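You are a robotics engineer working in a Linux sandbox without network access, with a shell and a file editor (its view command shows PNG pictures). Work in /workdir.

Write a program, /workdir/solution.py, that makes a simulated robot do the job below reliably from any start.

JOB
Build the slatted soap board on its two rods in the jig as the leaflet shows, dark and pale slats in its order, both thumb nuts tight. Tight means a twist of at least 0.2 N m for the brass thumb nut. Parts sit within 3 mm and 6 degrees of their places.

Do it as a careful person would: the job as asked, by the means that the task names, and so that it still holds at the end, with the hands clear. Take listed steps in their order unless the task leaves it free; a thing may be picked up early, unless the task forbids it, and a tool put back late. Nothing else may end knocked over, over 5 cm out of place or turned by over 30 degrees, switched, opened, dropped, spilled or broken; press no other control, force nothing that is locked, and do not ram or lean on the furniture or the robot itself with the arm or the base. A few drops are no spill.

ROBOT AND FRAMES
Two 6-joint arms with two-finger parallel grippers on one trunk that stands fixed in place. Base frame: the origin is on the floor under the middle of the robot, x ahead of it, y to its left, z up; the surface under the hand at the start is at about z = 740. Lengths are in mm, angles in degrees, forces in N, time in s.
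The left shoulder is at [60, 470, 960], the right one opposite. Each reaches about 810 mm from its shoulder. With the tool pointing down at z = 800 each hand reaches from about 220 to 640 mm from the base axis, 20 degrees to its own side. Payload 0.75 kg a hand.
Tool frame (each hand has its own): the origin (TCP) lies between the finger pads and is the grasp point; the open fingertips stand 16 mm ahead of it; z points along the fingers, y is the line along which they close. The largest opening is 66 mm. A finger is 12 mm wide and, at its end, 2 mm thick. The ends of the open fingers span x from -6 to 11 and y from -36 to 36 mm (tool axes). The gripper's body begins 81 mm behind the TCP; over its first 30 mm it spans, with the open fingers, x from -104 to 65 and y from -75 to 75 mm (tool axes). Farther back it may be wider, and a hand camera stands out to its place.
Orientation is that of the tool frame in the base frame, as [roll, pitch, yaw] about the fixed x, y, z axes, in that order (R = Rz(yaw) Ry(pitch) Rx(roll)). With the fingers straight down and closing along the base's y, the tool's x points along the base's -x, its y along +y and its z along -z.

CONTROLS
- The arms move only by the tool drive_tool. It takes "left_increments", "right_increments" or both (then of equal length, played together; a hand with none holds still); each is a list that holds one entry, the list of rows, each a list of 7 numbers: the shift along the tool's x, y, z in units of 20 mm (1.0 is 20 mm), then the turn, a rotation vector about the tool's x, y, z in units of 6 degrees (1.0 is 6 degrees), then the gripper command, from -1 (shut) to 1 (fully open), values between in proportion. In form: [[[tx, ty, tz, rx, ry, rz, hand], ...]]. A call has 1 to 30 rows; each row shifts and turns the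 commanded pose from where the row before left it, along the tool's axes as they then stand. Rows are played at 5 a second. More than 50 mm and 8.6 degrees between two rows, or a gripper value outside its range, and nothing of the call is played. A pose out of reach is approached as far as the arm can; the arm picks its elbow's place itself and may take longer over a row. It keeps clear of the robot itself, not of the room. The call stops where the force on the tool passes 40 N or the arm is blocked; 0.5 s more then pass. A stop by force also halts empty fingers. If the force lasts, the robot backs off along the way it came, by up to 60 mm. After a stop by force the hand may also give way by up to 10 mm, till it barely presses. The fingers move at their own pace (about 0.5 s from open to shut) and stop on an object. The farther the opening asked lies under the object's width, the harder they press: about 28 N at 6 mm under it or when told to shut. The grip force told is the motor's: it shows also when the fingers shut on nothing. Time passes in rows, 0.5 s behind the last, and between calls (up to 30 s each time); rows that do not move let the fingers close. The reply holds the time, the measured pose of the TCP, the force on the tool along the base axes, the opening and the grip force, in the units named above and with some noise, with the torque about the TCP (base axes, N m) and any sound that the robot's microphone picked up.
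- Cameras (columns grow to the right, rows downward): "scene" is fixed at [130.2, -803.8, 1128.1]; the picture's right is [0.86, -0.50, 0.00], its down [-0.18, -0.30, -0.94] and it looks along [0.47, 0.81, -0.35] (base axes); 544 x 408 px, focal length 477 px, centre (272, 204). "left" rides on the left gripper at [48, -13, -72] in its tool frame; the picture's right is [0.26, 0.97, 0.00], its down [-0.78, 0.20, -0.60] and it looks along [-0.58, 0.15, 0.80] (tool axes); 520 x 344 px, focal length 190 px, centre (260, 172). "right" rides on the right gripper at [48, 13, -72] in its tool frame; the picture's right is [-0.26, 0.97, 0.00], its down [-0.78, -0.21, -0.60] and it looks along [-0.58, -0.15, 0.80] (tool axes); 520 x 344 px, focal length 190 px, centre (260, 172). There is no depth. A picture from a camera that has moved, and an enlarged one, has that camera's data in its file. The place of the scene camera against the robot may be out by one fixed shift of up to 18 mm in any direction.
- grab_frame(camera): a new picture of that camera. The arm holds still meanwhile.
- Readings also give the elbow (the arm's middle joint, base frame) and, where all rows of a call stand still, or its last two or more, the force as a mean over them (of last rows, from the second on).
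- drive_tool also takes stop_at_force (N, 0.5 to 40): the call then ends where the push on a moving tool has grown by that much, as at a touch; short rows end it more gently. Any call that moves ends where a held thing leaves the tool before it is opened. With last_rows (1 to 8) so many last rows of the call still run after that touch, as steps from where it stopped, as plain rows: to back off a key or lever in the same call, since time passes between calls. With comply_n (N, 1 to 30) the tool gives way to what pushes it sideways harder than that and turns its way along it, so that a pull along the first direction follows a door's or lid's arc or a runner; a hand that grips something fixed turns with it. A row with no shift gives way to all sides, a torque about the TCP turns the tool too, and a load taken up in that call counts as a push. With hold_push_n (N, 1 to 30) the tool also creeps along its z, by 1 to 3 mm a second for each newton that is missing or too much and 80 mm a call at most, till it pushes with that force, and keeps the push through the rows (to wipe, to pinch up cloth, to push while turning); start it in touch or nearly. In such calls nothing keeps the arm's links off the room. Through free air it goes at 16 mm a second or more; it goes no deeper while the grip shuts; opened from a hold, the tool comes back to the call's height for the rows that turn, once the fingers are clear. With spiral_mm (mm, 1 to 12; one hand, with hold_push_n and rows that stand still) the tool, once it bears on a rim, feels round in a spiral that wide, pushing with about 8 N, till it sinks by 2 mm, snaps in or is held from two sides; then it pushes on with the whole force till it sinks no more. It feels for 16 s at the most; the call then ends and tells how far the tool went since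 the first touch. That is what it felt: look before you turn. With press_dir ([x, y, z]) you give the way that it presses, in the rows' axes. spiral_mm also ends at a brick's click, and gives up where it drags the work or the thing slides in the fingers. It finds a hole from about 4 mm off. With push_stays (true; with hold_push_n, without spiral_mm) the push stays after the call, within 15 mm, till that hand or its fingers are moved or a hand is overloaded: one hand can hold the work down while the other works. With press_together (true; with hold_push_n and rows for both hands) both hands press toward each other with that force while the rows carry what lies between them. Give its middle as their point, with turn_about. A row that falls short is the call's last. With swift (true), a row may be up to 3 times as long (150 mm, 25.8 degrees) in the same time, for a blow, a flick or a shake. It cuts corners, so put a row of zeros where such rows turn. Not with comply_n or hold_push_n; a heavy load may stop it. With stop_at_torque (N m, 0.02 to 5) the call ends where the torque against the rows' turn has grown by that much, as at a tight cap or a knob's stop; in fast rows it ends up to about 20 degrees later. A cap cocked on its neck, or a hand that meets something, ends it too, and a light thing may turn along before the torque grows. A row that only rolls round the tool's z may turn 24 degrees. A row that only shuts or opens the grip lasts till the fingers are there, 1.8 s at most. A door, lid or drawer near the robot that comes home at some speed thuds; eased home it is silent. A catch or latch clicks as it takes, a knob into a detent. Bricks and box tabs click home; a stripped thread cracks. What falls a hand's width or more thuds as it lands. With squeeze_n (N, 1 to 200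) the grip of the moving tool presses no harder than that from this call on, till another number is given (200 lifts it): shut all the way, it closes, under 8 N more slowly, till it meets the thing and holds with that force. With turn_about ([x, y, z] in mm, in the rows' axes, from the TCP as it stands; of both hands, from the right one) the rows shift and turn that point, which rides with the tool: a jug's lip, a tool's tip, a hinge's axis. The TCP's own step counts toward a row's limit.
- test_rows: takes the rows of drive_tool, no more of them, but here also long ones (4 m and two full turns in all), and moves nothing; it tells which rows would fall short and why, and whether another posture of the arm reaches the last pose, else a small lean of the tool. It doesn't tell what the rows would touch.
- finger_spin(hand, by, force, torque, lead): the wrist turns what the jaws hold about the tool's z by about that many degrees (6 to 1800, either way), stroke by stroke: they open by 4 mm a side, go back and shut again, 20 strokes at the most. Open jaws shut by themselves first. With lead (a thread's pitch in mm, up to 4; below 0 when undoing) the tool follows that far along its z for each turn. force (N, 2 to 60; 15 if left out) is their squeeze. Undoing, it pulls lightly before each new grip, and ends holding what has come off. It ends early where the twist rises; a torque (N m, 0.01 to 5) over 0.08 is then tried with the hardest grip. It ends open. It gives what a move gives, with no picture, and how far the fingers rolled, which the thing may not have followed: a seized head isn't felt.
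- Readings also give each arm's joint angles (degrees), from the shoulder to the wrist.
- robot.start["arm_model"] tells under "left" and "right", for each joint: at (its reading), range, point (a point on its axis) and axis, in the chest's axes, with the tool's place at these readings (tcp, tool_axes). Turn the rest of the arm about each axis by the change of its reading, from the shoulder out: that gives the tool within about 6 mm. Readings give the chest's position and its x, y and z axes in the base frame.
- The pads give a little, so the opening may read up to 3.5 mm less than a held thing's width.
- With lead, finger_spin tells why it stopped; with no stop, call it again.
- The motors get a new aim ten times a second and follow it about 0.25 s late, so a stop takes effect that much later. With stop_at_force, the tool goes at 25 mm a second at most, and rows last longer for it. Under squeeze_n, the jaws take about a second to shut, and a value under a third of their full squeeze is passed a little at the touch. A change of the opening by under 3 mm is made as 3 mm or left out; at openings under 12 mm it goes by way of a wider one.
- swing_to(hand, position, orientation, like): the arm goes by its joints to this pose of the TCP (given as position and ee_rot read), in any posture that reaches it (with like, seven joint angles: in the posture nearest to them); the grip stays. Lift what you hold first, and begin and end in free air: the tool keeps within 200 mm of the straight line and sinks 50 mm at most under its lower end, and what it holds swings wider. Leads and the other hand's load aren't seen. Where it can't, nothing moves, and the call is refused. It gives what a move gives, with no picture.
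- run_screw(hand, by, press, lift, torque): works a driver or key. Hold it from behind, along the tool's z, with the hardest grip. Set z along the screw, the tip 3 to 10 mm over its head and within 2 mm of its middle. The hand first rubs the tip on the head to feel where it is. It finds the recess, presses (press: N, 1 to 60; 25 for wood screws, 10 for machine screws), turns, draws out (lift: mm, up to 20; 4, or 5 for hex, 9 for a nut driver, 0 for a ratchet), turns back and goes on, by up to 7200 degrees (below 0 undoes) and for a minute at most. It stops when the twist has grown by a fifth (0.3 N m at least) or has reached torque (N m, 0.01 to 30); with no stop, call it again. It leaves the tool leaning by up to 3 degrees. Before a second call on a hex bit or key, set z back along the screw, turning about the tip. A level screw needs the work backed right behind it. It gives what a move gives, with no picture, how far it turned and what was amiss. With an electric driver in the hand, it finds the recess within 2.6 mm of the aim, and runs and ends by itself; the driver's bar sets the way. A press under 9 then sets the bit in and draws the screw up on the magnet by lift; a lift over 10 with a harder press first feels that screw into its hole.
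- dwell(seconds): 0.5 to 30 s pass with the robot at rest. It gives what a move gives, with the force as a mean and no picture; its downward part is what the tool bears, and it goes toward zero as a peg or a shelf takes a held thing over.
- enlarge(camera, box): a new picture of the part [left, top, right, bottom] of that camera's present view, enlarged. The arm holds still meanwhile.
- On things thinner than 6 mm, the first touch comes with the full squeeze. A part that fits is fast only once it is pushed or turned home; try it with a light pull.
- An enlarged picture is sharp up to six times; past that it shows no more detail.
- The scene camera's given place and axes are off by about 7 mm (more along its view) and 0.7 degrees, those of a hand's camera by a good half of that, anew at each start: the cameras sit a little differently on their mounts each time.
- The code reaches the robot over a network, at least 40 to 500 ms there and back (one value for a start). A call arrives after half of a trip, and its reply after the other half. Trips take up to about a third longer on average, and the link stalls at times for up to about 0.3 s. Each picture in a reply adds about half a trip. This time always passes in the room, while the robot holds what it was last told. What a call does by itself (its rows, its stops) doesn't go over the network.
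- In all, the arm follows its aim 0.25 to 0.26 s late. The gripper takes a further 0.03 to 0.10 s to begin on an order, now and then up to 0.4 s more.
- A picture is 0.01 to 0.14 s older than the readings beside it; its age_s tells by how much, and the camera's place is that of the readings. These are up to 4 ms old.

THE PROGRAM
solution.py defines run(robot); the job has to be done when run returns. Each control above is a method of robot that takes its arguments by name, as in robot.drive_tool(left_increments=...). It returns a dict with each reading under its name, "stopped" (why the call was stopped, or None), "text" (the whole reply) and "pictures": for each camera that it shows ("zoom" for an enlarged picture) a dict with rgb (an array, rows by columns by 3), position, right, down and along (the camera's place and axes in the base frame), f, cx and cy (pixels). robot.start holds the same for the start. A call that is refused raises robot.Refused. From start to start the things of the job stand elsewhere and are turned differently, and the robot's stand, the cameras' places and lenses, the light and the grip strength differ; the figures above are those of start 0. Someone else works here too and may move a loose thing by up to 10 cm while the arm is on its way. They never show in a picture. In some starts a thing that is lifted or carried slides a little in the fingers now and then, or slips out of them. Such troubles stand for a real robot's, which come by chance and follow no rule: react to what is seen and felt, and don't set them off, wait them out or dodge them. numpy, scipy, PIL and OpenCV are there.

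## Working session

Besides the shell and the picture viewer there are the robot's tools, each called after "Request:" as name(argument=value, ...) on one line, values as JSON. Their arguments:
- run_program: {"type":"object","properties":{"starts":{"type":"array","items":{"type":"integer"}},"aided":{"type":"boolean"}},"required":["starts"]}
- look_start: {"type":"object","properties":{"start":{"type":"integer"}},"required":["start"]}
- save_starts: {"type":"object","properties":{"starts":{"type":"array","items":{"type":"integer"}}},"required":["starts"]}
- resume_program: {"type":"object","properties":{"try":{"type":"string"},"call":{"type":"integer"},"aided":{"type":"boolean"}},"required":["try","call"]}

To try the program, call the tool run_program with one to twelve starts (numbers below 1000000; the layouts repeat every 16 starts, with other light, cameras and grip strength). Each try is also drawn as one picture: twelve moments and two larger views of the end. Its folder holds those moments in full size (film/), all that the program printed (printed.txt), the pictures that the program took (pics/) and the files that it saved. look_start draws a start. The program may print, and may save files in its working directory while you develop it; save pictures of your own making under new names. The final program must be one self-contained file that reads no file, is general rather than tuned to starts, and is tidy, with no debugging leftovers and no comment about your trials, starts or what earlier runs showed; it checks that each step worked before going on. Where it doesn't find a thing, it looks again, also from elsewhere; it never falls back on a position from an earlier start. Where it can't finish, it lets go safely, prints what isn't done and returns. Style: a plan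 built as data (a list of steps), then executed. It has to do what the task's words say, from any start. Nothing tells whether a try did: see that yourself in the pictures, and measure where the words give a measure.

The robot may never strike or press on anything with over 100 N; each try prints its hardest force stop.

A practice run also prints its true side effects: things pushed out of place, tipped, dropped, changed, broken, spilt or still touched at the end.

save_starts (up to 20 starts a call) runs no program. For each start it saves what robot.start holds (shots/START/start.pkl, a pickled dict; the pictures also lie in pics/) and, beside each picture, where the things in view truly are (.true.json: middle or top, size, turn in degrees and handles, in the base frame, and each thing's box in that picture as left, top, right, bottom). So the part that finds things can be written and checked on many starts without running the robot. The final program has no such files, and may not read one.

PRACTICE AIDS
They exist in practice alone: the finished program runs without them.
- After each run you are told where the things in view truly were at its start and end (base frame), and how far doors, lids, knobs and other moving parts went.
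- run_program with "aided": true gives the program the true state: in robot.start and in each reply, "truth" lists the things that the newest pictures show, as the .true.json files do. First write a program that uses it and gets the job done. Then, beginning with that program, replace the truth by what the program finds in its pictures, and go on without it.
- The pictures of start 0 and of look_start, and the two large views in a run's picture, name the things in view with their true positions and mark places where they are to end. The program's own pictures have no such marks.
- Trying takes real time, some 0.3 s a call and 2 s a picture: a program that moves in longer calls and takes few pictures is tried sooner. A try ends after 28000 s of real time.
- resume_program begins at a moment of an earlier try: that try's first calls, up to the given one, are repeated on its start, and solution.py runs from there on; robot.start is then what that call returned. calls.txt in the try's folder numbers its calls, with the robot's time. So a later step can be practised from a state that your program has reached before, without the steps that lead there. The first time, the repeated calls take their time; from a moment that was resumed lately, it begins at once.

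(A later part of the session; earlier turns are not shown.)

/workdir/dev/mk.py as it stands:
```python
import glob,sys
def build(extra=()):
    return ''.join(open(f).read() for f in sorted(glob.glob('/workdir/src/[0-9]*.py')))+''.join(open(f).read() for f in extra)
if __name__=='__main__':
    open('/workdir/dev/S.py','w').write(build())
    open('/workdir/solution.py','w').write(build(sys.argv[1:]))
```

```bash
cd /workdir; cat src/80_skills.py src/90_job.py; cat dev/full.py dev/logrobot.py
```

```text
# ---------------------------------------------------------------------------------------------
# Taking, threading and letting go

SUNK, CAUGHT = 3.5, 1.2         # how far under the tip a hole is surely on, and a nut's thread takes
TAPS = ((0, 0), (0, 0), (0, 1.3), (0, -1.3), (1.3, 0), (-1.3, 0))
TWIST, BEARING = 0.3, 1.0       # N m at which a nut counts as tight; mm by which the hand bears on it
GRIP_PLAY = {"spacer": (2.0, 0.5, 1.5, 1.0, 5.0, 0.1), "nut": (2.0, 0.5, 1.5, 1.0, 2.0, 0.1),
             "slat": (3.0, 0.8, 2.0, 0.7, 2.5, 0.8), "handle": (3.0, 0.8, 2.0, 3.0, 3.0, 1.2)}


class Missing(Trouble):
    """A part is not where it was."""


class Reconsider(Trouble):
    """A step has to be planned anew, but nothing has got lost."""


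def tip_under(hole):
    return np.array([0.0, np.sign(hole[1]) * HOLE_AT, ROD_TOP])


def grips(arm, part):
    """Whether the fingers stand as wide as a part."""
    return -4.5 < arm.opening - part.width < 2.0


def holds(arm):
    return arm.load is not None and grips(arm, arm.load)


def check_hold(arm):
    if not holds(arm):
        raise Missing(f"the {arm.load.kind} is not between the fingers")


def measure_grip(arm, pictures):
    """Finds how the load lies in the fingers."""
    part = arm.load
    check_hold(arm)
    lever = np.eye(6)
    lever[:3, 3:] = np.radians(np.cross(np.eye(3), -carry(inverse(arm.grip), PINCH))).T
    cover = lever @ np.diag(np.square(GRIP_PLAY[part.kind])) @ lever.T
    frame, share = fit_part(part, pictures, cover, tries=4)
    if share < 0.6:
        frame, share = fit_part(part, pictures, 6 * cover, tries=12)
    if share < 0.45:
        raise Trouble(f"the {part.kind} in the hand cannot be made out")
    part.frame, arm.grip = frame, inverse(arm.tool()) @ frame


def take(cell, move):
    """Looks closely at a part and grips it."""
    arm, part = move.arm, move.part
    cell.make_way(arm, [move.taken @ move.style, move.course[0] @ move.style])
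    cell.travel(arm, move.approach, move.opening)
    marks = [part.centre] if part.kind in ROUND else carry(part.frame, [[-HOLE_AT, 0, 5], [HOLE_AT, 0, 5]])
    cell.setbacks.append(part.centre.copy())
    pictures = cell.gaze(arm.hand, marks)
    if settle_part(part, pictures, 2.5) < 0.5:
        raise Missing(f"the {part.kind} is not where it was")
    frames = part.frame @ symmetries(part.kind, 2)
    taken = frames[np.linalg.norm((frames - move.taken)[:, :3, :3], axis=(1, 2)).argmin()]
    tool = taken @ move.style
    if (angle_between(taken[:3, 2], move.taken[:3, 2]) > 10 or cell.clearance(
            arm, arm.joints(tool[None], arm.q), move.opening, cell.obstacles(arm, [part])).min() < -2.5):
        raise Reconsider(f"the {part.kind} lies otherwise")
    if np.linalg.norm((drawn_back(tool) - arm.tool())[:3, 3]) > 6:
        arm.go(arm.line(drawn_back(tool, 20)))
    arm.settle(tool, PINCH, 1.3, tries=3)
    arm.set_jaws(0.0)
    cell.loose.remove(part)
    middle = carry(inverse(arm.tool()), carry(taken, carry(move.style, PINCH) * [1, 0, 1]))
    arm.load, arm.grip = part, shifted(inverse(arm.tool()) @ taken, -middle[1] * Y)
    check_hold(arm)
    cell.setbacks.pop()


def draw_back(*arms):
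    follow({arm: arm.slide(arm.tool()[:3, 2] * -42 + 8 * Z) for arm in arms}, 25.0, free=False)


def let_go(arm, *helpers):
    """Opens the fingers and draws them back, together with a helping hand."""
    arm.set_jaws(min(arm.opening + 11, OPEN))
    arm.load = None
    draw_back(arm, *helpers)


def shift(cell, move):
    """Lays the held part down on the mat."""
    arm, part = move.arm, move.part
    cell.make_way(arm, [move.course[0] @ move.style])
    cell.travel(arm, arm.joints(move.course[0] @ inverse(arm.grip), move.arrival), lead=arm.slide(35 * Z))
    measure_grip(arm, cell.gaze(arm.hand, [carry(arm.tool(), PINCH)]))
    arm.put(move.course[-1], free=False)
    let_go(arm)
    cell.loose.append(part)
    if settle_part(part, cell.gaze(arm.hand, [part.centre]), 4.0) < 0.5:
        raise Missing(f"the {part.kind} did not stay where it was laid")


def spot_from_above(cell, hand, hole):
    """Brings a hand's camera over the rod that belongs to a hole."""
    tip = tip_under(hole)
    cell.hover(cell.arms[hand], tip * [1, 1.25, 1] + 65 * Z, -90 * np.sign(tip[1]), OPEN)


def line_up(cell, move):
    """Holds the load beside the tips of the rods, where the cameras see both."""
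    arm, part, entry = move.arm, move.part, move.course[0]
    camera_side = np.sign(cell.calibration.mount(arm.hand)[1, 3] * move.style[1, 1])
    aside = [-part.width / 2 - 13, 0, 2] if part.kind in ROUND else [-12, -camera_side * (part.width / 2 + 11), 4]
    stage = shifted(entry @ pose(aside), max(0.0, ROD_TOP + ENTRY - carry(entry, part.own_holes())[0, 2]) * Z)
    lead = arm.slide(35 * Z) if part.centre[2] < MAT_Z + 30 else ()
    if part.kind not in ROUND:
        cell.park(OTHER[arm.hand])
    cell.travel(arm, arm.joints(stage @ inverse(arm.grip), move.arrival), lead=lead)
    check_hold(arm)
    holes = part.holes()
    first = int(np.argmin(holes @ arm.tool()[:3, 2]))
    watchers = [(arm.hand, first)]
    if part.kind not in ROUND:
        spot_from_above(cell, OTHER[arm.hand], holes[1 - first])
        watchers.append((OTHER[arm.hand], 1 - first))
    pictures = []
    for hand, hole in watchers:
        tip = tip_under(holes[hole])
        pictures += cell.gaze(hand, [0.6 * (holes[hole] + HEIGHT[part.kind] * Z) + 0.4 * tip], tip=tip)
    measure_grip(arm, pictures)
    return watchers


def watch(cell, arm, watchers):
    """Measures the grip anew, from close views of the holes."""
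    tops = arm.load.holes() + HEIGHT[arm.load.kind] * Z
    measure_grip(arm, [picture for hand, hole in watchers
                       for picture in cell.gaze(hand, [tops[hole]], whole=False)])


def with_holes_at(part, entry, heights):
    """The pose of a part in line with the rods, with its holes so high over their tips."""
    holes = part.own_holes()
    slope = np.degrees(np.arcsin((heights[0] - heights[-1]) / (2 * HOLE_AT)))
    frame = entry @ pose(rotation=spin(1, slope))
    return shifted(frame, carry(entry, holes.mean(0)) * [1, 1, 0] + (ROD_TOP + np.mean(heights)) * Z
                   - carry(frame, holes.mean(0)))


def is_on(part, hole):
    """Whether a hole of the load has gone over the tip of its rod."""
    miss = part.holes()[hole] - tip_under(part.holes()[hole])
    depth, play = (-0.7, 1.8) if part.kind == "nut" else (SUNK, 4.0)
    return miss[2] < -depth and np.hypot(miss[0], miss[1]) < play


def enter(cell, move, watchers, hole, over, under):
    """Sets one hole of the load over its rod's tip and lowers it, until it goes on."""
    arm, part, entry = move.arm, move.part, move.course[0]
    alone = hole == watchers[0][1]
    for aside in TAPS:
        aside = entry[:3, :2] @ aside * (part.kind != "nut")
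        high, low = (shifted(with_holes_at(part, entry, heights), aside) for heights in (over, under))
        arm.settle(high @ inverse(arm.grip), carry(arm.grip, part.own_holes()[hole]), 1.0, free=alone)
        arm.put(low, 8.0, free=False)
        watch(cell, arm, watchers)
        if is_on(part, hole):
            return
        rise = ROD_TOP + over[hole] - part.holes()[hole, 2]
        arm.put(shifted(part.frame, rise * Z) if alone else high, free=False)
    raise Trouble(f"the {part.kind} does not go on the rod")


def rests_at(cell, part, hands):
    """Whether the cameras of the hands, one for each hole, show a part in its place."""
    tops = part.holes() + HEIGHT[part.kind] * Z
    pictures = [picture for hand, hole in hands for picture in cell.gaze(hand, [tops[hole]])]
    frame, share = fit_part(part, pictures, np.diag([1.5, 1.5, 2.0, 2.0, 1.0, 0.5]) ** 2)
    return share > 0.55 and np.abs(carry(frame, part.own_holes()) - part.holes()).max() < 3.0


def press_home(cell, slat):
    """Pushes both ends of a slat down together; that frees one that sticks aslant on the rods."""
    goals, shortest = {}, 0.0
    for arm in cell.arms.values():
        posture, goals[arm], short = plan_pressing(cell, arm, slat.centre[2] + SLAT[2])
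        cell.travel(arm, posture, 0.0)
        shortest = max(shortest, short)
    with suppress(Trouble):
        follow({arm: arm.line(shifted(goal, shortest * Z)) for arm, goal in goals.items()}, 12.0, free=False)
    draw_back(*goals)


def seen_from_above(cell, part):
    """Whether a part shows in its place when a camera is brought over each of its holes."""
    watchers = [("left" if hole[1] > 0 else "right", k) for k, hole in enumerate(part.holes())]
    if part.kind in ROUND:
        cell.park(OTHER[watchers[0][0]])
    for hand, hole in watchers:
        spot_from_above(cell, hand, part.holes()[hole])
    return rests_at(cell, part, watchers)


def confirm_seat(cell, watchers=()):
    """Looks whether the part that was let go on the rods has its place, and helps a slat to it."""
    part = cell.threaded
    seated = (watchers and rests_at(cell, part, watchers)) or seen_from_above(cell, part)
    for _ in range(2):
        if not seated and part.kind == "slat":
            press_home(cell, part)
            seated = seen_from_above(cell, part)
    cell.threaded = None
    if not seated:
        raise Missing(f"the {part.kind} has not come to its place")
    cell.stack.append(part)


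def lead_down(cell, move, seat):
    """Leads a slat down the rods with the other hand on its far end, which keeps it from jamming."""
    arm, slat, helper = move.arm, move.part, cell.arms[OTHER[move.arm.hand]]
    posture, seated, short = plan_pressing(cell, helper, seat[2, 3] + SLAT[2])
    cell.travel(helper, posture, 0.0)
    far = slat.holes()[np.argmax(slat.holes()[:, 1] * ROD_Y[helper.hand])]
    helper.go(helper.line(shifted(seated, (far[2] + SLAT[2] - seat[2, 3]) * Z)), 10.0, free=False)
    left = move.course[-1][2, 3] - seat[2, 3]
    follow({arm: arm.line(shifted(move.course[-1], max(short - left, 0) * Z) @ inverse(arm.grip)),
            helper: helper.line(shifted(seated, (max(short, left) - 1) * Z))}, 14.0, free=False)


def thread(cell, move, seat):
    """Puts the held spacer, slat or handle on the rods, leads it down and lets it go."""
    arm, part = move.arm, move.part
    watchers = line_up(cell, move)
    first = watchers[0][1]
    if part.kind in ROUND:
        enter(cell, move, watchers, first, [4.0], [-8.0])
    else:
        order = 1 - 2 * first
        enter(cell, move, watchers, first, [4.0, 16.0][::order], [-7.0, 5.0][::order])
        enter(cell, move, watchers, 1 - first, [-7.0, 5.0][::order], [-7.5, -8.5][::order])
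    with suppress(Trouble):
        if part.kind == "slat":
            lead_down(cell, move, seat)
        else:
            arm.put(move.course[-1], 22.0, free=False)
    cell.threaded = Part(part.kind, pose(seat[:3, 3], move.course[-1][:3, :3]), part.shade)
    let_go(*(cell.arms[hand] for hand, _ in watchers))
    confirm_seat(cell, watchers)


def stroke_path(move, grip, centre):
    """Postures that turn a nut at a place clockwise by one stroke."""
    first, last = move.course[[0, -1], :3, :3]
    turns = spin(2, np.linspace(0, -angle_between(first[:, 0], last[:, 0]), 25)) @ first
    return move.arm.joints(pose(centre - BEARING * Z, turns) @ inverse(grip), move.arrival)


def twist(arm, path):
    """Turns the gripped nut along a stroke; returns how far, and whether it resisted."""
    before = arm.tool()
    stopped = arm.play(arm.steer(arm.paced(path[1:], arm.row_count(path[1:], 44.0)))[0], repeat(0.0),
                       stop_at_torque=TWIST)
    if stopped and "torque" not in stopped:
        raise Trouble(f"the {arm.hand} arm was stopped: {stopped}")
    return -turn_of(arm.tool()[:3, :3] @ before[:3, :3].T)[2], bool(stopped)


def regrip(move, path):
    """Opens the fingers, goes back to the start of a stroke and shuts them on the nut."""
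    arm = move.arm
    path = path[np.abs(path - arm.q).max(1).argmin()::-1]
    back = arm.steer([arm.q, *arm.paced(path, arm.row_count(path, 44.0))])[0]
    stopped = arm.play(back[:1] + back + back[-1:] * 2, [move.opening] * (len(back) + 2) + [0.0])
    if stopped or not grips(arm, move.part):
        raise Reconsider("the nut is not between the fingers")


def start_nut(cell, move):
    """Sets the held nut on its rod and gives it a first turn."""
    arm, nut = move.arm, move.part
    watchers = line_up(cell, move)
    enter(cell, move, watchers, 0, [4.0], [-4.0])
    caught = shifted(move.course[0], -CAUGHT * Z)
    with suppress(Trouble):
        twist(arm, stroke_path(move, arm.grip, caught[:3, 3]))
    cell.threaded = Part(nut.kind, caught)
    let_go(arm)
    confirm_seat(cell, watchers)


def turn_tight(cell, move, seat):
    """Turns a nut down its thread, stroke by stroke, until it resists in two strokes running."""
    arm, nut = move.arm, move.part
    cell.make_way(arm, move.course @ move.style)
    cell.travel(arm, move.approach, move.opening)
    if not rests_at(cell, nut, [(arm.hand, 0)]):
        raise Reconsider("the nut cannot be made out on its rod")
    turned, resisted = 0.0, 0
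    try:
        arm.go(arm.line(pose(nut.centre, move.taken[:3, :3]) @ move.style))
        while resisted < 2:
            if turned > 2 * 360 * (ROD_TOP - seat[2, 3] - UNDERSIDE["nut"]) / PITCH:
                raise Reconsider("the nut does not get tight")
            path = stroke_path(move, inverse(move.style), nut.centre)
            regrip(move, path)
            angle, stopped = twist(arm, path)
            turned, resisted = turned + max(angle, 10.0), resisted + 1 if stopped else 0
            nut.centre[2] = max(nut.centre[2] - PITCH * angle / 360, seat[2, 3])
    finally:
        let_go(arm)
    nut.frame = seat.copy()
    if not rests_at(cell, nut, [(arm.hand, 0)]):
        raise Reconsider("the nut has not come down to its place")


# ---------------------------------------------------------------------------------------------
# The job

SLAT_ORDER = ("pale", "dark", "dark", "pale", "dark")       # on the dark slat that lies in the jig
ATTEMPTS = 7


def assembly():
    """The parts in their seats, in the leaflet's order."""
    parts, level, across = [], MAT_Z + HEIGHT["slat"], spin(2, 90)
    layers = [layer for shade in SLAT_ORDER for layer in (("spacer", ""), ("slat", shade))]
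    for kind, shade in layers + [("handle", ""), ("nut", "")]:
        for y in ROD_Y.values() if kind in ROUND else [0.0]:
            parts.append(Part(kind, pose([0, y, level - UNDERSIDE[kind]], across), shade))
        level += HEIGHT[kind]
    return parts


def from_jig(part):
    return np.hypot(part.centre[0], max(abs(part.centre[1]) - SLAT[0], 0))


def look_around(cell):
    cell.survey()


def clear_jig(cell):
    """Moves the parts aside that the growing stack would shut in."""
    seats = assembly()
    for part in [part for part in cell.loose if from_jig(part) < 90]:
        last = max(k for k, seat in enumerate(seats) if seat.kind == part.kind)
        later = copy(cell)
        later.stack = seats[:last]
        move = plan_threading(later, part, seats[last].frame)
        if not (move and move.handy):
            move = plan_shift(cell, part, seats[last].frame, later.stack)
            if move and not cell.failures(part):
                take(cell, move)
                shift(cell, move)


def fetch(cell, seat):
    """Takes a part for a seat; one that lies awkwardly is first laid down at a better place."""
    parts = [part for part in cell.loose if (part.kind, part.shade) == (seat.kind, seat.shade)]
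    parts.sort(key=lambda part: (cell.failures(part), part.awkward, from_jig(part)))
    for _, alike in groupby(parts, cell.failures):
        moves = {}
        for part in alike:
            move = moves[part] = plan_threading(cell, part, seat.frame)
            part.awkward = not (move and move.handy)
            if not part.awkward:
                take(cell, move)
                return move
        for part, move in moves.items():
            detour = plan_shift(cell, part, seat.frame)
            if detour:
                take(cell, detour)
                shift(cell, detour)
                move = plan_threading(cell, part, seat.frame)
            if move:
                take(cell, move)
                return move
    raise Missing(f"no {seat.kind} is to be had")


def fit(cell, seat):
    if cell.threaded:
        confirm_seat(cell)
    elif seat.kind == "nut":
        start_nut(cell, fetch(cell, seat))
    else:
        thread(cell, fetch(cell, seat), seat.frame)


def tighten(cell, seat):
    nut = min(cell.stack, key=lambda part: (part.kind != "nut", np.linalg.norm(part.centre - seat.centre)))
    turn_tight(cell, plan_strokes(cell, nut, seat.frame), seat.frame)


def retire(cell):
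    for hand in cell.arms:
        cell.park(hand)


def empty_hands(cell):
    """Lays down what the hands hold and draws them back from what they have lost."""
    for arm in cell.arms.values():
        move = holds(arm) and plan_laying(cell, arm)
        if move:
            shift(cell, move)
        elif arm.load:
            let_go(arm)


@dataclass
class Step:
    text: str
    action: object
    arguments: tuple = ()


def steps_for(seat):
    rod = {y: f"the {side} rod" for side, y in ROD_Y.items()}.get(seat.centre[1], "both rods")
    if seat.kind == "nut":
        return [Step(f"put a thumb nut on {rod}", fit, (seat,)),
                Step(f"turn the thumb nut on {rod} tight", tighten, (seat,))]
    name = f"{seat.shade} {seat.kind}".strip()
    return [Step(f"put a {name} on {rod} at {seat.centre[2]:.0f} mm", fit, (seat,))]


PLAN = [Step("find the parts", look_around),
        Step("move aside what the stack would shut in", clear_jig),
        *chain(*map(steps_for, assembly())),
        Step("draw the hands clear", retire)]


def carry_out(cell, step):
    """Tries a step until it has worked; returns whether it has."""
    lost = False
    for _ in range(ATTEMPTS):
        try:
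            if lost:
                empty_hands(cell)
                cell.survey()
            step.action(cell, *step.arguments)
            return True
        except Trouble as trouble:
            print(f"{step.text}: {trouble}")
            lost = not isinstance(trouble, Reconsider)
    return False


def run(robot):
    cell = Cell(robot)
    for index, step in enumerate(PLAN):
        if not carry_out(cell, step):
            for ending in (empty_hands, retire):
                with suppress(Trouble):
                    ending(cell)
            print("Not done: " + "; ".join(step.text for step in PLAN[index:]))
            return
    print("The soap board is built and both thumb nuts are tight.")

_run=run
_co=carry_out
import os
FIRST=[0]
def carry_out(cell,step):
    k=[s is step for s in PLAN].index(True)
    if k>=FIRST[0]: checkpoint(cell,str(k))
    say('STEP',k,step.text); return _co(cell,step)
_cp=checkpoint
def checkpoint(c,name,*more):
    _register(); R=c.robot; c.robot=None
    pickle.dump((c,more,None,R.n),open(f'ck_{name}.pkl','wb')); c.robot=R; LOG.append(f'CK {name} call {R.n}')
    if not os.path.exists('start.pkl'): pickle.dump(R.start,open('start.pkl','wb'))
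LOG=[]
def say(*a): LOG.append(' '.join(['%.0f #%d'%(CUR[0].t,CUR[0].n),*map(str,a)]))
_print=print
def print(*a): say('!!',*a); _print('%.0f'%CUR[0].t,' '.join(map(str,a))[:(900 if 'Traceback' in str(a) or 'File' in str(a) else 110)])
_sv=Cell.survey
def _survey(self):
    _sv(self); n=[sum(p.kind==k for p in self.loose) for k in('slat','handle','nut','spacer')]
    say('survey',n,[(p.kind[:2]+p.shade[:1],*p.centre.round().astype(int).tolist()) for p in self.loose])
Cell.survey=_survey
_sp=settle_part
def settle_part(part,pictures,doubt):
    s=_sp(part,pictures,doubt)
    if any(p.f>300 for p in pictures): say('  close fit',part.kind,'%.2f'%s,part.centre.round(1),'lean %.0f'%angle_between(part.frame[:3,2],Z))
    return s
_ra=rests_at
LAST=[None]
_fp2=fit_part
FITS=[]
def fit_part(part,pictures,cover,tries=3):
    LAST[0]=_fp2(part,pictures,cover,tries)
    if any(p.f>300 for p in pictures): FITS.append(dict(n=CUR[0].n,kind=part.kind,frame=part.frame.copy(),cover=cover,tries=tries,pics=[(p.n,p.camera.copy(),p.blockers) for p in pictures],by=sys._getframe(1).f_code.co_name,result=LAST[0]))
    return LAST[0]
_ld=lead_down
def lead_down(cell,move,seat):
    try: _ld(cell,move,seat)
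    except Trouble as t: say('  lead_down',t); raise
    finally: say('  led',(move.part.centre-seat[:3,3]).round(1),'planned %.0f'%(move.course[-1][2,3]-seat[2,3]),'open',move.arm.opening,[(carry(a.tool(),PINCH)-seat[:3,3]).round(1) for a in cell.arms.values()])
_ph=press_home
def press_home(*a): say('  press_home'); _ph(*a)
_sw=Arm.swing
def _swing(self,q):
    if abs(q-self.q).max()>1: say('  swing',self.hand,self.q.round(),q.round())
    _sw(self,q)
Arm.swing=_swing
def rests_at(cell,part,hands):
    ok=_ra(cell,part,hands); f,s=LAST[0]; say('  rests',part.kind,ok,'%.2f'%s,(carry(f,part.own_holes())-part.holes()).round(1).tolist()); return ok
_tw=twist
def twist(arm,path):
    a,s=_tw(arm,path); r=arm.cell.reply
    say('  twist %.0f'%a,s,r['stopped'],'F',r[arm.hand+'_contact_force'],'T',r[arm.hand+'_wrist_torque'],'open',arm.opening,'off',(arm.tool()-arm.tool(path[-1]))[:3,3].round(1)); return a,s
_sh=shift
def shift(cell,move): say('  shift to',move.course[-1][:3,3].round()); _sh(cell,move)
_ps=plan_strokes
def plan_strokes(*a):
    m=_ps(*a); say('  strokes',m.arm.hand,'%.0f'%angle_between(m.course[0,:3,0],m.course[-1,:3,0]),'tilt %.0f'%np.degrees(np.arcsin(m.style[0,2]))); return m
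def job(R):
    _run(R)
def run(robot):
    R=Logged(robot)
    try: job(R)
    except Exception: print(traceback.format_exc()[-900:])
    for n,(name,k,r) in enumerate(R.log):
        for line in r.get('text','').split('\n'):
            if any(w in line for w in('thud','crack','sound','click')) : print('call',n+1,line[:150])
    R.save(); pickle.dump((BAND,PICS),open('band.pkl','wb')); pickle.dump(FITS,open('fits.pkl','wb')); open('log.txt','w').write('\n'.join(LOG)+'\n')


import pickle, time, traceback
np.set_printoptions(precision=2, suppress=True, linewidth=170)
class Logged:
    def __init__(s, robot):
        s.r=robot; s.start=robot.start; s.Refused=robot.Refused; s.log=[]; s.n=0; s.t=0; s.truth=None; s.notes=[]
    def __getattr__(s, name):
        def f(**k):
            s.n+=1
            r=getattr(s.r,name)(**k); s.t=r.get('time_s',s.t); s.truth=r.get('truth',s.truth)
            s.log.append((name,k,{a:b for a,b in r.items() if a not in('pictures',)}))
            return r
        return f
    def save(s): pickle.dump((s.log,s.notes),open('log.pkl','wb'))
BAND=[]
_lb=Arm.learn_band
def _learn(self,goal,way):
    BAND.append((self.hand,goal.copy(),way.copy(),self.q.copy(),self.aim(goal,way),self.load.kind if self.load else None)); _lb(self,goal,way)
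Arm.learn_band=_learn
PICS=[]
_it=Cell.interpret
def _interp(self,hand,data):
    p=_it(self,hand,data); a=self.arms[hand]; p.n=self.robot.n
    PICS.append(dict(n=self.robot.n,hand=hand,camera=p.camera.copy(),tool=p.tool.copy(),q=p.q.copy(),opening=a.opening,counts=p.counts,state=self.calibration.state.copy(),load=(a.load.kind,a.grip.copy()) if a.load else None,gains=self.calibration.gains[hand]))
    return p
Cell.interpret=_interp
def guarded(job):
    def run(robot):
        R=Logged(robot)
        try: job(R)
        except Exception: print(traceback.format_exc()[-900:])
        R.save(); pickle.dump((BAND,PICS),open('band.pkl','wb')); print('end t',R.t,'calls',R.n)
    return run
VERBOSE=True
CUR=[None]
def say(*a):
    if VERBOSE: print('%.0f'%CUR[0].t,*a)
import sys,types
def _register():
    m=types.ModuleType(__name__); m.__dict__.update(globals()); sys.modules[__name__]=m
def checkpoint(c,name,*more):
    _register()
    R=c.robot; c.robot=None
    pickle.dump((c,more,R.start,R.n),open(f'ck_{name}.pkl','wb')); c.robot=R; print('CK',name,'call',R.n,'t',R.t)
def restore(R,path):
    _register()
    c,more,start,n=pickle.load(open(path,'rb')); R.start=start; R.n=n; c.robot=R; return (c,*more)
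def scene_box(c,point,zoom=6):
    p=Picture(c.robot.start['pictures']['scene']); x=p.project(carry(c.calibration.jig(),point)); size=np.round(p.size/zoom)
    lo=np.clip(np.round(x-size/2),0,p.size-size); return [int(v) for v in (*lo,*(lo+size))]
_init=Logged.__init__
def _init2(s,robot): _init(s,robot); CUR[0]=s
Logged.__init__=_init2
_mg=measure_grip
def measure_grip(arm,pictures):
    f=arm.load.frame.copy(); _mg(arm,pictures); d=inverse(f)@arm.load.frame
    say('  grip',arm.load.kind,'%.2f'%SHARE[0],d[:3,3].round(1),turn_of(d[:3,:3]).round(1),'holes',np.round([h-tip_under(h) for h in arm.load.holes()],1).tolist())
SHARE=[0]
_fp=fit_part
def fit_part(*a,**k):
    f,s=_fp(*a,**k); SHARE[0]=s; return f,s
_st=Arm.settle
def _settle(self,goal,point,tol,*a,**k):
    n=CUR[0].n; _st(self,goal,point,tol,*a,**k); say('  settle',CUR[0].n-n,(carry(self.tool(),point)-carry(goal,point)).round(1))
Arm.settle=_settle
_pin=Calibration.pin
def _pin2(self,picture,seen,true): say('  pin',picture.hand,(seen-true)[:2].round(1)); _pin(self,picture,seen,true)
Calibration.pin=_pin2
_take=take
def take(cell,move):
    c0=move.part.centre.copy(); t=np.degrees(np.arctan2(move.style[0,2],-move.style[2,2]))
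    say('take',move.part.kind,move.arm.hand,c0.round(),'tilt %.0f cost %.1f'%(t,move.cost)); _take(cell,move); say('  held %.1f'%move.arm.opening,(move.part.centre-c0).round(1))
```

```bash
cd /workdir/dev; python3 mk.py logrobot.py full.py; cat dry.py | head -120; cat ../src/20_vision.py | head -10 >/dev/null
```

```text
import sys,importlib.util,os,time
from fake import *
sp=importlib.util.spec_from_file_location('sol','/workdir/solution.py'); m=importlib.util.module_from_spec(sp); sys.modules['sol']=m; sp.loader.exec_module(m)
import ov,tcal
def true_parts(n):
    off=np.r_[np.add([528,-100],tcal.SHIFT[n%16]),0]; out=[]
    for t in ov.truth(n):
        k={'slat s':'spacer','brass ':'nut','steel ':'handle'}.get(t['name'][:6],'slat'); c=t['centre']-off-[0,0,15*(k=='handle')]
        if k in ROUND: o=mat_border(c)[1]; Rm=spin(2,np.degrees(np.arctan2(o[1],o[0])))@spin(1,t['tilt'])
        else: Rm=spin(2,t['yaw'])@spin(0,-t['tilt'])
        out.append(m.Part(k,pose(c,Rm),t['name'][:4] if k=='slat' else ''))
    return out
def with_nuts(n):
    P=true_parts(n); f=f'/workdir/runs/007_start{n%16}/log.pkl'
    P=[p for p in P if p.kind!='nut']
    if os.path.exists(f): return P+[m.Part(k,fr,sh) for k,sh,fr in pickle.load(open(f,'rb'))[1][0][1] if k=='nut']
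    return P+[m.Part('nut',pose([x,y,755.])) for x,y in ((-20,-345),(70,-200))]
if __name__=='__main__':
  os.makedirs('/tmp/dry/%d'%os.getpid(),exist_ok=True); os.chdir('/tmp/dry/%d'%os.getpid()); tk=m.take; tw=m._tw; tt=m.turn_tight
  m.checkpoint=lambda *a:None
  ab=m.Calibration.absorb
  def absorb(self,picture,q,opening,landmarks,cover_up):
    if picture.rgb.std()>1 and picture.rgb[...,0].std()>1: return ab(self,picture,q,opening,landmarks,cover_up)
    picture.tool=self.tool(picture.hand,q); picture.camera=picture.tool@self.mount(picture.hand); picture.q,picture.counts=q,None
  v0=m.Cell.view
  def view(self,hand): p=v0(self,hand); p.n=0; return p
  m.Calibration.absorb=absorb; m.find_tip=lambda *a:None
  for n in map(int,sys.argv[1:]):
    F=Fake(n); P=with_nuts(n); N=[0]; m.LOG.clear(); t0=time.time()
    def take(c,mv): F.width=mv.part.width-1; tk(c,mv)
    def twist(arm,path):
        N[0]+=1; return tw(arm,path)[0],N[0]>4
    def turn_tight(*a): N[0]=0; tt(*a)
    m._tw=twist; m.turn_tight=turn_tight
    m.Cell.view=view; m.take=take; m.find_parts=lambda *a:P; m._sp=lambda *a:1.; m._fp=lambda p,*a,**k:(p.frame,1.); m.run(F)
    os.rename('log.txt',f'../log{n}.txt'); print('start',n,'t',F.t,'cpu',time.time()-t0)
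    for l in m.LOG:
        if 'strokes' in l or 'lead_down' in l or 'led' in l or 'swing' in l or 'shift' in l or ('take' in l and not ' tilt 38 ' in l and ' spacer' in l): print('   ',l)
```

Request:
run_program(starts=[3,5,0,8])

```text
start 3: the program ran to its end; ended at 875 s after 542 calls; force stops 0; side effects: none; picture: runs/020_start3/film.png
truly, at the start (base frame, mm): slat spacer middle [404.0, -169.0, 753.0], turned -133.0 degrees; slat spacer middle [317.0, -65.0, 753.0], turned -158.0 degrees; pale ash slat middle [448.0, 243.0, 757.0], turned 0.0 degrees; slat spacer middle [589.0, -365.0, 753.0], turned -126.0 degrees; slat spacer middle [517.0, -221.0, 753.0], turned 125.0 degrees; dark teak slat middle [448.0, 135.0, 757.0], turned 0.0 degrees; slat spacer middle [302.0, -189.0, 753.0], turned -164.0 degrees; slat spacer middle [444.0, -358.0, 753.0], turned -171.0 degrees; dark teak slat middle [415.0, 367.0, 757.0], turned -168.0 degrees; slat spacer middle [573.0, -150.0, 753.0], turned -129.0 degrees; slat spacer middle [301.0, -250.0, 753.0], turned -157.0 degrees; pale ash slat middle [448.0, 297.0, 757.0], turned 0.0 degrees; slat spacer middle [614.0, -265.0, 750.0], turned 74.0 degrees; slat spacer middle [458.0, -265.0, 753.0], turned 84.0 degrees; dark teak slat middle [448.0, 189.0, 757.0], turned 0.0 degrees; steel hanging handle middle [358.0, -50.0, 763.0], turned -90.0 degrees
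truly, at the end (base frame, mm): pale ash slat middle [478.0, -50.0, 785.0], turned -90.0 degrees; dark teak slat middle [478.0, -49.0, 813.0], turned -90.0 degrees; dark teak slat middle [478.0, -50.0, 897.0], turned -90.0 degrees; pale ash slat middle [478.0, -49.0, 869.0], turned -90.0 degrees; dark teak slat middle [478.0, -49.0, 841.0], turned -90.0 degrees; steel hanging handle middle [322.0, -25.0, 757.0], turned -109.0 degrees; brass thumb nut middle [529.0, -364.0, 755.0], turned -128.0 degrees; brass thumb nut middle [413.0, -280.0, 755.0], turned 106.0 degrees; blue guest towel middle [649.0, -652.0, 762.0], its own corners [[725.0, -749.0, 743.0], [629.0, -686.0, 743.0], [516.0, -689.0, 774.0], [706.0, -504.0, 747.0]], 30% lying open; lavender guest soap middle [717.0, 330.0, 759.0], turned -86.0 degrees; bamboo drain grid middle [750.0, 428.0, 759.0], turned -2.0 degrees
718 put a handle on both rods at 906 mm: the handle does not go on the rod
753 put a handle on both rods at 906 mm: no handle is to be had
777 put a handle on both rods at 906 mm: no handle is to be had
800 put a handle on both rods at 906 mm: no handle is to be had
823 put a handle on both rods at 906 mm: no handle is to be had
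847 put a handle on both rods at 906 mm: no handle is to be had
870 put a handle on both rods at 906 mm: no handle is to be had
875 Not done: put a handle on both rods at 906 mm; put a thumb nut on the right rod; turn the thumb nut on the rig
875 call 447 heard: thud

start 5: the program ran to its end; ended at 2485 s after 1141 calls; force stops 0; side effects: none; picture: runs/020_start5/film.png
truly, at the start (base frame, mm): slat spacer middle [558.0, -221.0, 753.0], turned -111.0 degrees; slat spacer middle [550.0, -448.0, 753.0], turned -8.0 degrees; pale ash slat middle [448.0, 193.0, 757.0], turned 0.0 degrees; slat spacer middle [609.0, -468.0, 749.0], turned 92.0 degrees; slat spacer middle [382.0, -321.0, 753.0], turned 115.0 degrees; dark teak slat middle [448.0, 85.0, 757.0], turned 0.0 degrees; slat spacer middle [595.0, -425.0, 753.0], turned 98.0 degrees; slat spacer middle [281.0, -196.0, 749.0], turned 125.0 degrees; dark teak slat middle [448.0, 301.0, 757.0], turned 0.0 degrees; slat spacer middle [416.0, -142.0, 753.0], turned -160.0 degrees; slat spacer middle [524.0, -382.0, 753.0], turned -11.0 degrees; pale ash slat middle [448.0, 247.0, 757.0], turned 0.0 degrees; slat spacer middle [336.0, -403.0, 753.0], turned -145.0 degrees; slat spacer middle [575.0, -122.0, 753.0], turned -141.0 degrees; dark teak slat middle [448.0, 139.0, 757.0], turned 0.0 degrees; steel hanging handle middle [360.0, -79.0, 763.0], turned -93.0 degrees
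truly, at the end (base frame, mm): pale ash slat middle [478.0, -101.0, 785.0], turned -90.0 degrees; dark teak slat middle [478.0, -101.0, 813.0], turned -90.0 degrees; dark teak slat middle [478.0, -101.0, 896.0], turned -90.0 degrees; pale ash slat middle [478.0, -101.0, 868.0], turned -90.0 degrees; dark teak slat middle [478.0, -101.0, 840.0], turned -90.0 degrees; steel hanging handle middle [478.0, -101.0, 921.0], turned -90.0 degrees; brass thumb nut middle [478.0, -195.0, 916.0], turned -42.0 degrees; brass thumb nut middle [478.0, -5.0, 916.0], turned 51.0 degrees; blue guest towel middle [648.0, -702.0, 762.0], its own corners [[724.0, -800.0, 743.0], [629.0, -737.0, 743.0], [516.0, -739.0, 774.0], [706.0, -555.0, 747.0]], 30% lying open; lavender guest soap middle [717.0, 280.0, 759.0], turned -86.0 degrees; bamboo drain grid middle [750.0, 378.0, 759.0], turned -2.0 degrees; slat jig board middle [448.0, -70.0, 751.0], turned -90.0 degrees; teak rod rail middle [478.0, -100.0, 831.0], turned -90.0 degrees
342 put a dark slat on both rods at 841 mm: an arm was stopped: stopped in row 4 (left hand): the held thing left 
554 put a spacer on the left rod at 883 mm: the spacer lies otherwise
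560 put a spacer on the left rod at 883 mm: the spacer is not where it was
1418 turn the thumb nut on the left rod tight: the nut does not get tight
1586 turn the thumb nut on the left rod tight: the nut is not between the fingers
1710 turn the thumb nut on the left rod tight: the left arm was stopped: stopped in row 8 (left hand): the held thi
2144 turn the thumb nut on the left rod tight: the nut does not get tight
2267 turn the thumb nut on the left rod tight: the nut is not between the fingers
2280 turn the thumb nut on the left rod tight: the left arm was stopped: stopped in row 8 (left hand): the held thi
2479 turn the thumb nut on the left rod tight: the nut is not between the fingers
2485 Not done: turn the thumb nut on the left rod tight; draw the hands clear

start 0: the program ran to its end; ended at 2708 s after 1052 calls; force stops 0; side effects: none; picture: runs/020_start0/film.png
truly, at the start (base frame, mm): slat spacer middle [566.0, -183.0, 753.0], turned -103.0 degrees; slat spacer middle [631.0, -432.0, 753.0], turned -103.0 degrees; pale ash slat middle [498.0, 193.0, 757.0], turned 0.0 degrees; slat spacer middle [414.0, -408.0, 753.0], turned 113.0 degrees; slat spacer middle [647.0, -240.0, 753.0], turned -4.0 degrees; dark teak slat middle [498.0, 85.0, 757.0], turned 0.0 degrees; slat spacer middle [329.0, -202.0, 749.0], turned 120.0 degrees; slat spacer middle [651.0, -345.0, 753.0], turned 11.0 degrees; dark teak slat middle [571.0, 348.0, 749.0], turned 1.0 degrees; slat spacer middle [501.0, -290.0, 753.0], turned -94.0 degrees; slat spacer middle [540.0, -399.0, 753.0], turned -97.0 degrees; pale ash slat middle [498.0, 247.0, 757.0], turned 0.0 degrees; slat spacer middle [577.0, -373.0, 753.0], turned 122.0 degrees; slat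 spacer middle [628.0, -128.0, 753.0], turned -8.0 degrees; dark teak slat middle [498.0, 139.0, 757.0], turned 0.0 degrees; steel hanging handle middle [421.0, -127.0, 763.0], turned 114.0 degrees
truly, at the end (base frame, mm): slat spacer middle [528.0, -194.0, 826.0], turned 133.0 degrees; pale ash slat middle [528.0, -99.0, 785.0], turned -90.0 degrees; slat spacer middle [529.0, -193.0, 882.0], turned -49.0 degrees; slat spacer middle [528.0, -194.0, 799.0], turned 28.0 degrees; dark teak slat middle [528.0, -99.0, 813.0], turned -90.0 degrees; dark teak slat middle [528.0, -98.0, 896.0], turned -90.0 degrees; slat spacer middle [529.0, -194.0, 854.0], turned -93.0 degrees; pale ash slat middle [528.0, -98.0, 868.0], turned -90.0 degrees; dark teak slat middle [528.0, -98.0, 841.0], turned -90.0 degrees; steel hanging handle middle [529.0, -99.0, 921.0], turned -90.0 degrees; brass thumb nut middle [528.0, -194.0, 916.0], turned -120.0 degrees; brass thumb nut middle [340.0, -407.0, 755.0], turned -117.0 degrees; blue guest towel middle [698.0, -702.0, 762.0], its own corners [[774.0, -800.0, 743.0], [679.0, -737.0, 743.0], [566.0, -739.0, 774.0], [756.0, -555.0, 747.0]], 30% lying open; slat jig board middle [498.0, -69.0, 751.0], turned -90.0 degrees
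749 put a handle on both rods at 906 mm: the handle is not where it was
1228 turn the thumb nut on the right rod tight: the nut does not get tight
1434 turn the thumb nut on the right rod tight: the right arm was stopped: stopped in row 9 (right hand): the held 
1811 turn the thumb nut on the right rod tight: the nut does not get tight
2166 turn the thumb nut on the right rod tight: the nut does not get tight
2514 turn the thumb nut on the right rod tight: the nut does not get tight
2687 turn the thumb nut on the right rod tight: the nut is not between the fingers
2704 turn the thumb nut on the right rod tight: the nut is not between the fingers
2708 Not done: turn the thumb nut on the right rod tight; put a thumb nut on the left rod; turn the thumb nut on th

start 8: the program ran to its end; ended at 3154 s after 1241 calls; force stops 0; side effects: none; picture: runs/020_start8/film.png
truly, at the start (base frame, mm): slat spacer middle [524.0, -205.0, 753.0], turned -51.0 degrees; slat spacer middle [382.0, -297.0, 750.0], turned -176.0 degrees; pale ash slat middle [548.0, 193.0, 757.0], turned 0.0 degrees; slat spacer middle [425.0, -332.0, 753.0], turned -40.0 degrees; slat spacer middle [666.0, -222.0, 753.0], turned 9.0 degrees; dark teak slat middle [548.0, 85.0, 757.0], turned 0.0 degrees; slat spacer middle [701.0, -359.0, 753.0], turned -148.0 degrees; slat spacer middle [423.0, -281.0, 753.0], turned -39.0 degrees; dark teak slat middle [548.0, 301.0, 757.0], turned 0.0 degrees; slat spacer middle [649.0, -77.0, 753.0], turned 89.0 degrees; slat spacer middle [490.0, -419.0, 753.0], turned 29.0 degrees; pale ash slat middle [548.0, 247.0, 757.0], turned 0.0 degrees; slat spacer middle [405.0, -386.0, 753.0], turned 80.0 degrees; slat spacer middle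 [520.0, -117.0, 753.0], turned -94.0 degrees; dark teak slat middle [548.0, 139.0, 757.0], turned 0.0 degrees; steel hanging handle middle [458.0, -100.0, 763.0], turned -90.0 degrees
truly, at the end (base frame, mm): pale ash slat middle [577.0, -99.0, 785.0], turned -90.0 degrees; dark teak slat middle [577.0, -99.0, 813.0], turned -90.0 degrees; dark teak slat middle [578.0, -99.0, 896.0], turned -90.0 degrees; pale ash slat middle [578.0, -98.0, 868.0], turned -90.0 degrees; dark teak slat middle [577.0, -99.0, 841.0], turned -90.0 degrees; steel hanging handle middle [578.0, -98.0, 921.0], turned -90.0 degrees; brass thumb nut middle [404.0, -183.0, 755.0], turned 5.0 degrees; brass thumb nut middle [577.0, -194.0, 916.0], turned -64.0 degrees; blue guest towel middle [748.0, -702.0, 762.0], its own corners [[824.0, -800.0, 743.0], [729.0, -737.0, 743.0], [616.0, -739.0, 774.0], [806.0, -555.0, 747.0]], 30% lying open; lavender guest soap middle [817.0, 280.0, 759.0], turned -86.0 degrees; bamboo drain grid middle [850.0, 378.0, 759.0], turned -2.0 degrees; slat jig board middle [548.0, -69.0, 751.0], turned -90.0 degrees
1024 turn the thumb nut on the right rod tight: the right arm was stopped: stopped in row 8 (right hand): the held 
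1411 turn the thumb nut on the right rod tight: the nut does not get tight
1779 turn the thumb nut on the right rod tight: the nut does not get tight
2138 turn the thumb nut on the right rod tight: the nut does not get tight
2395 turn the thumb nut on the right rod tight: the right arm was stopped: stopped in row 9 (right hand): the held 
2789 turn the thumb nut on the right rod tight: the nut does not get tight
3146 turn the thumb nut on the right rod tight: the nut does not get tight
3154 Not done: turn the thumb nut on the right rod tight; put a thumb nut on the left rod; turn the thumb nut on th
```

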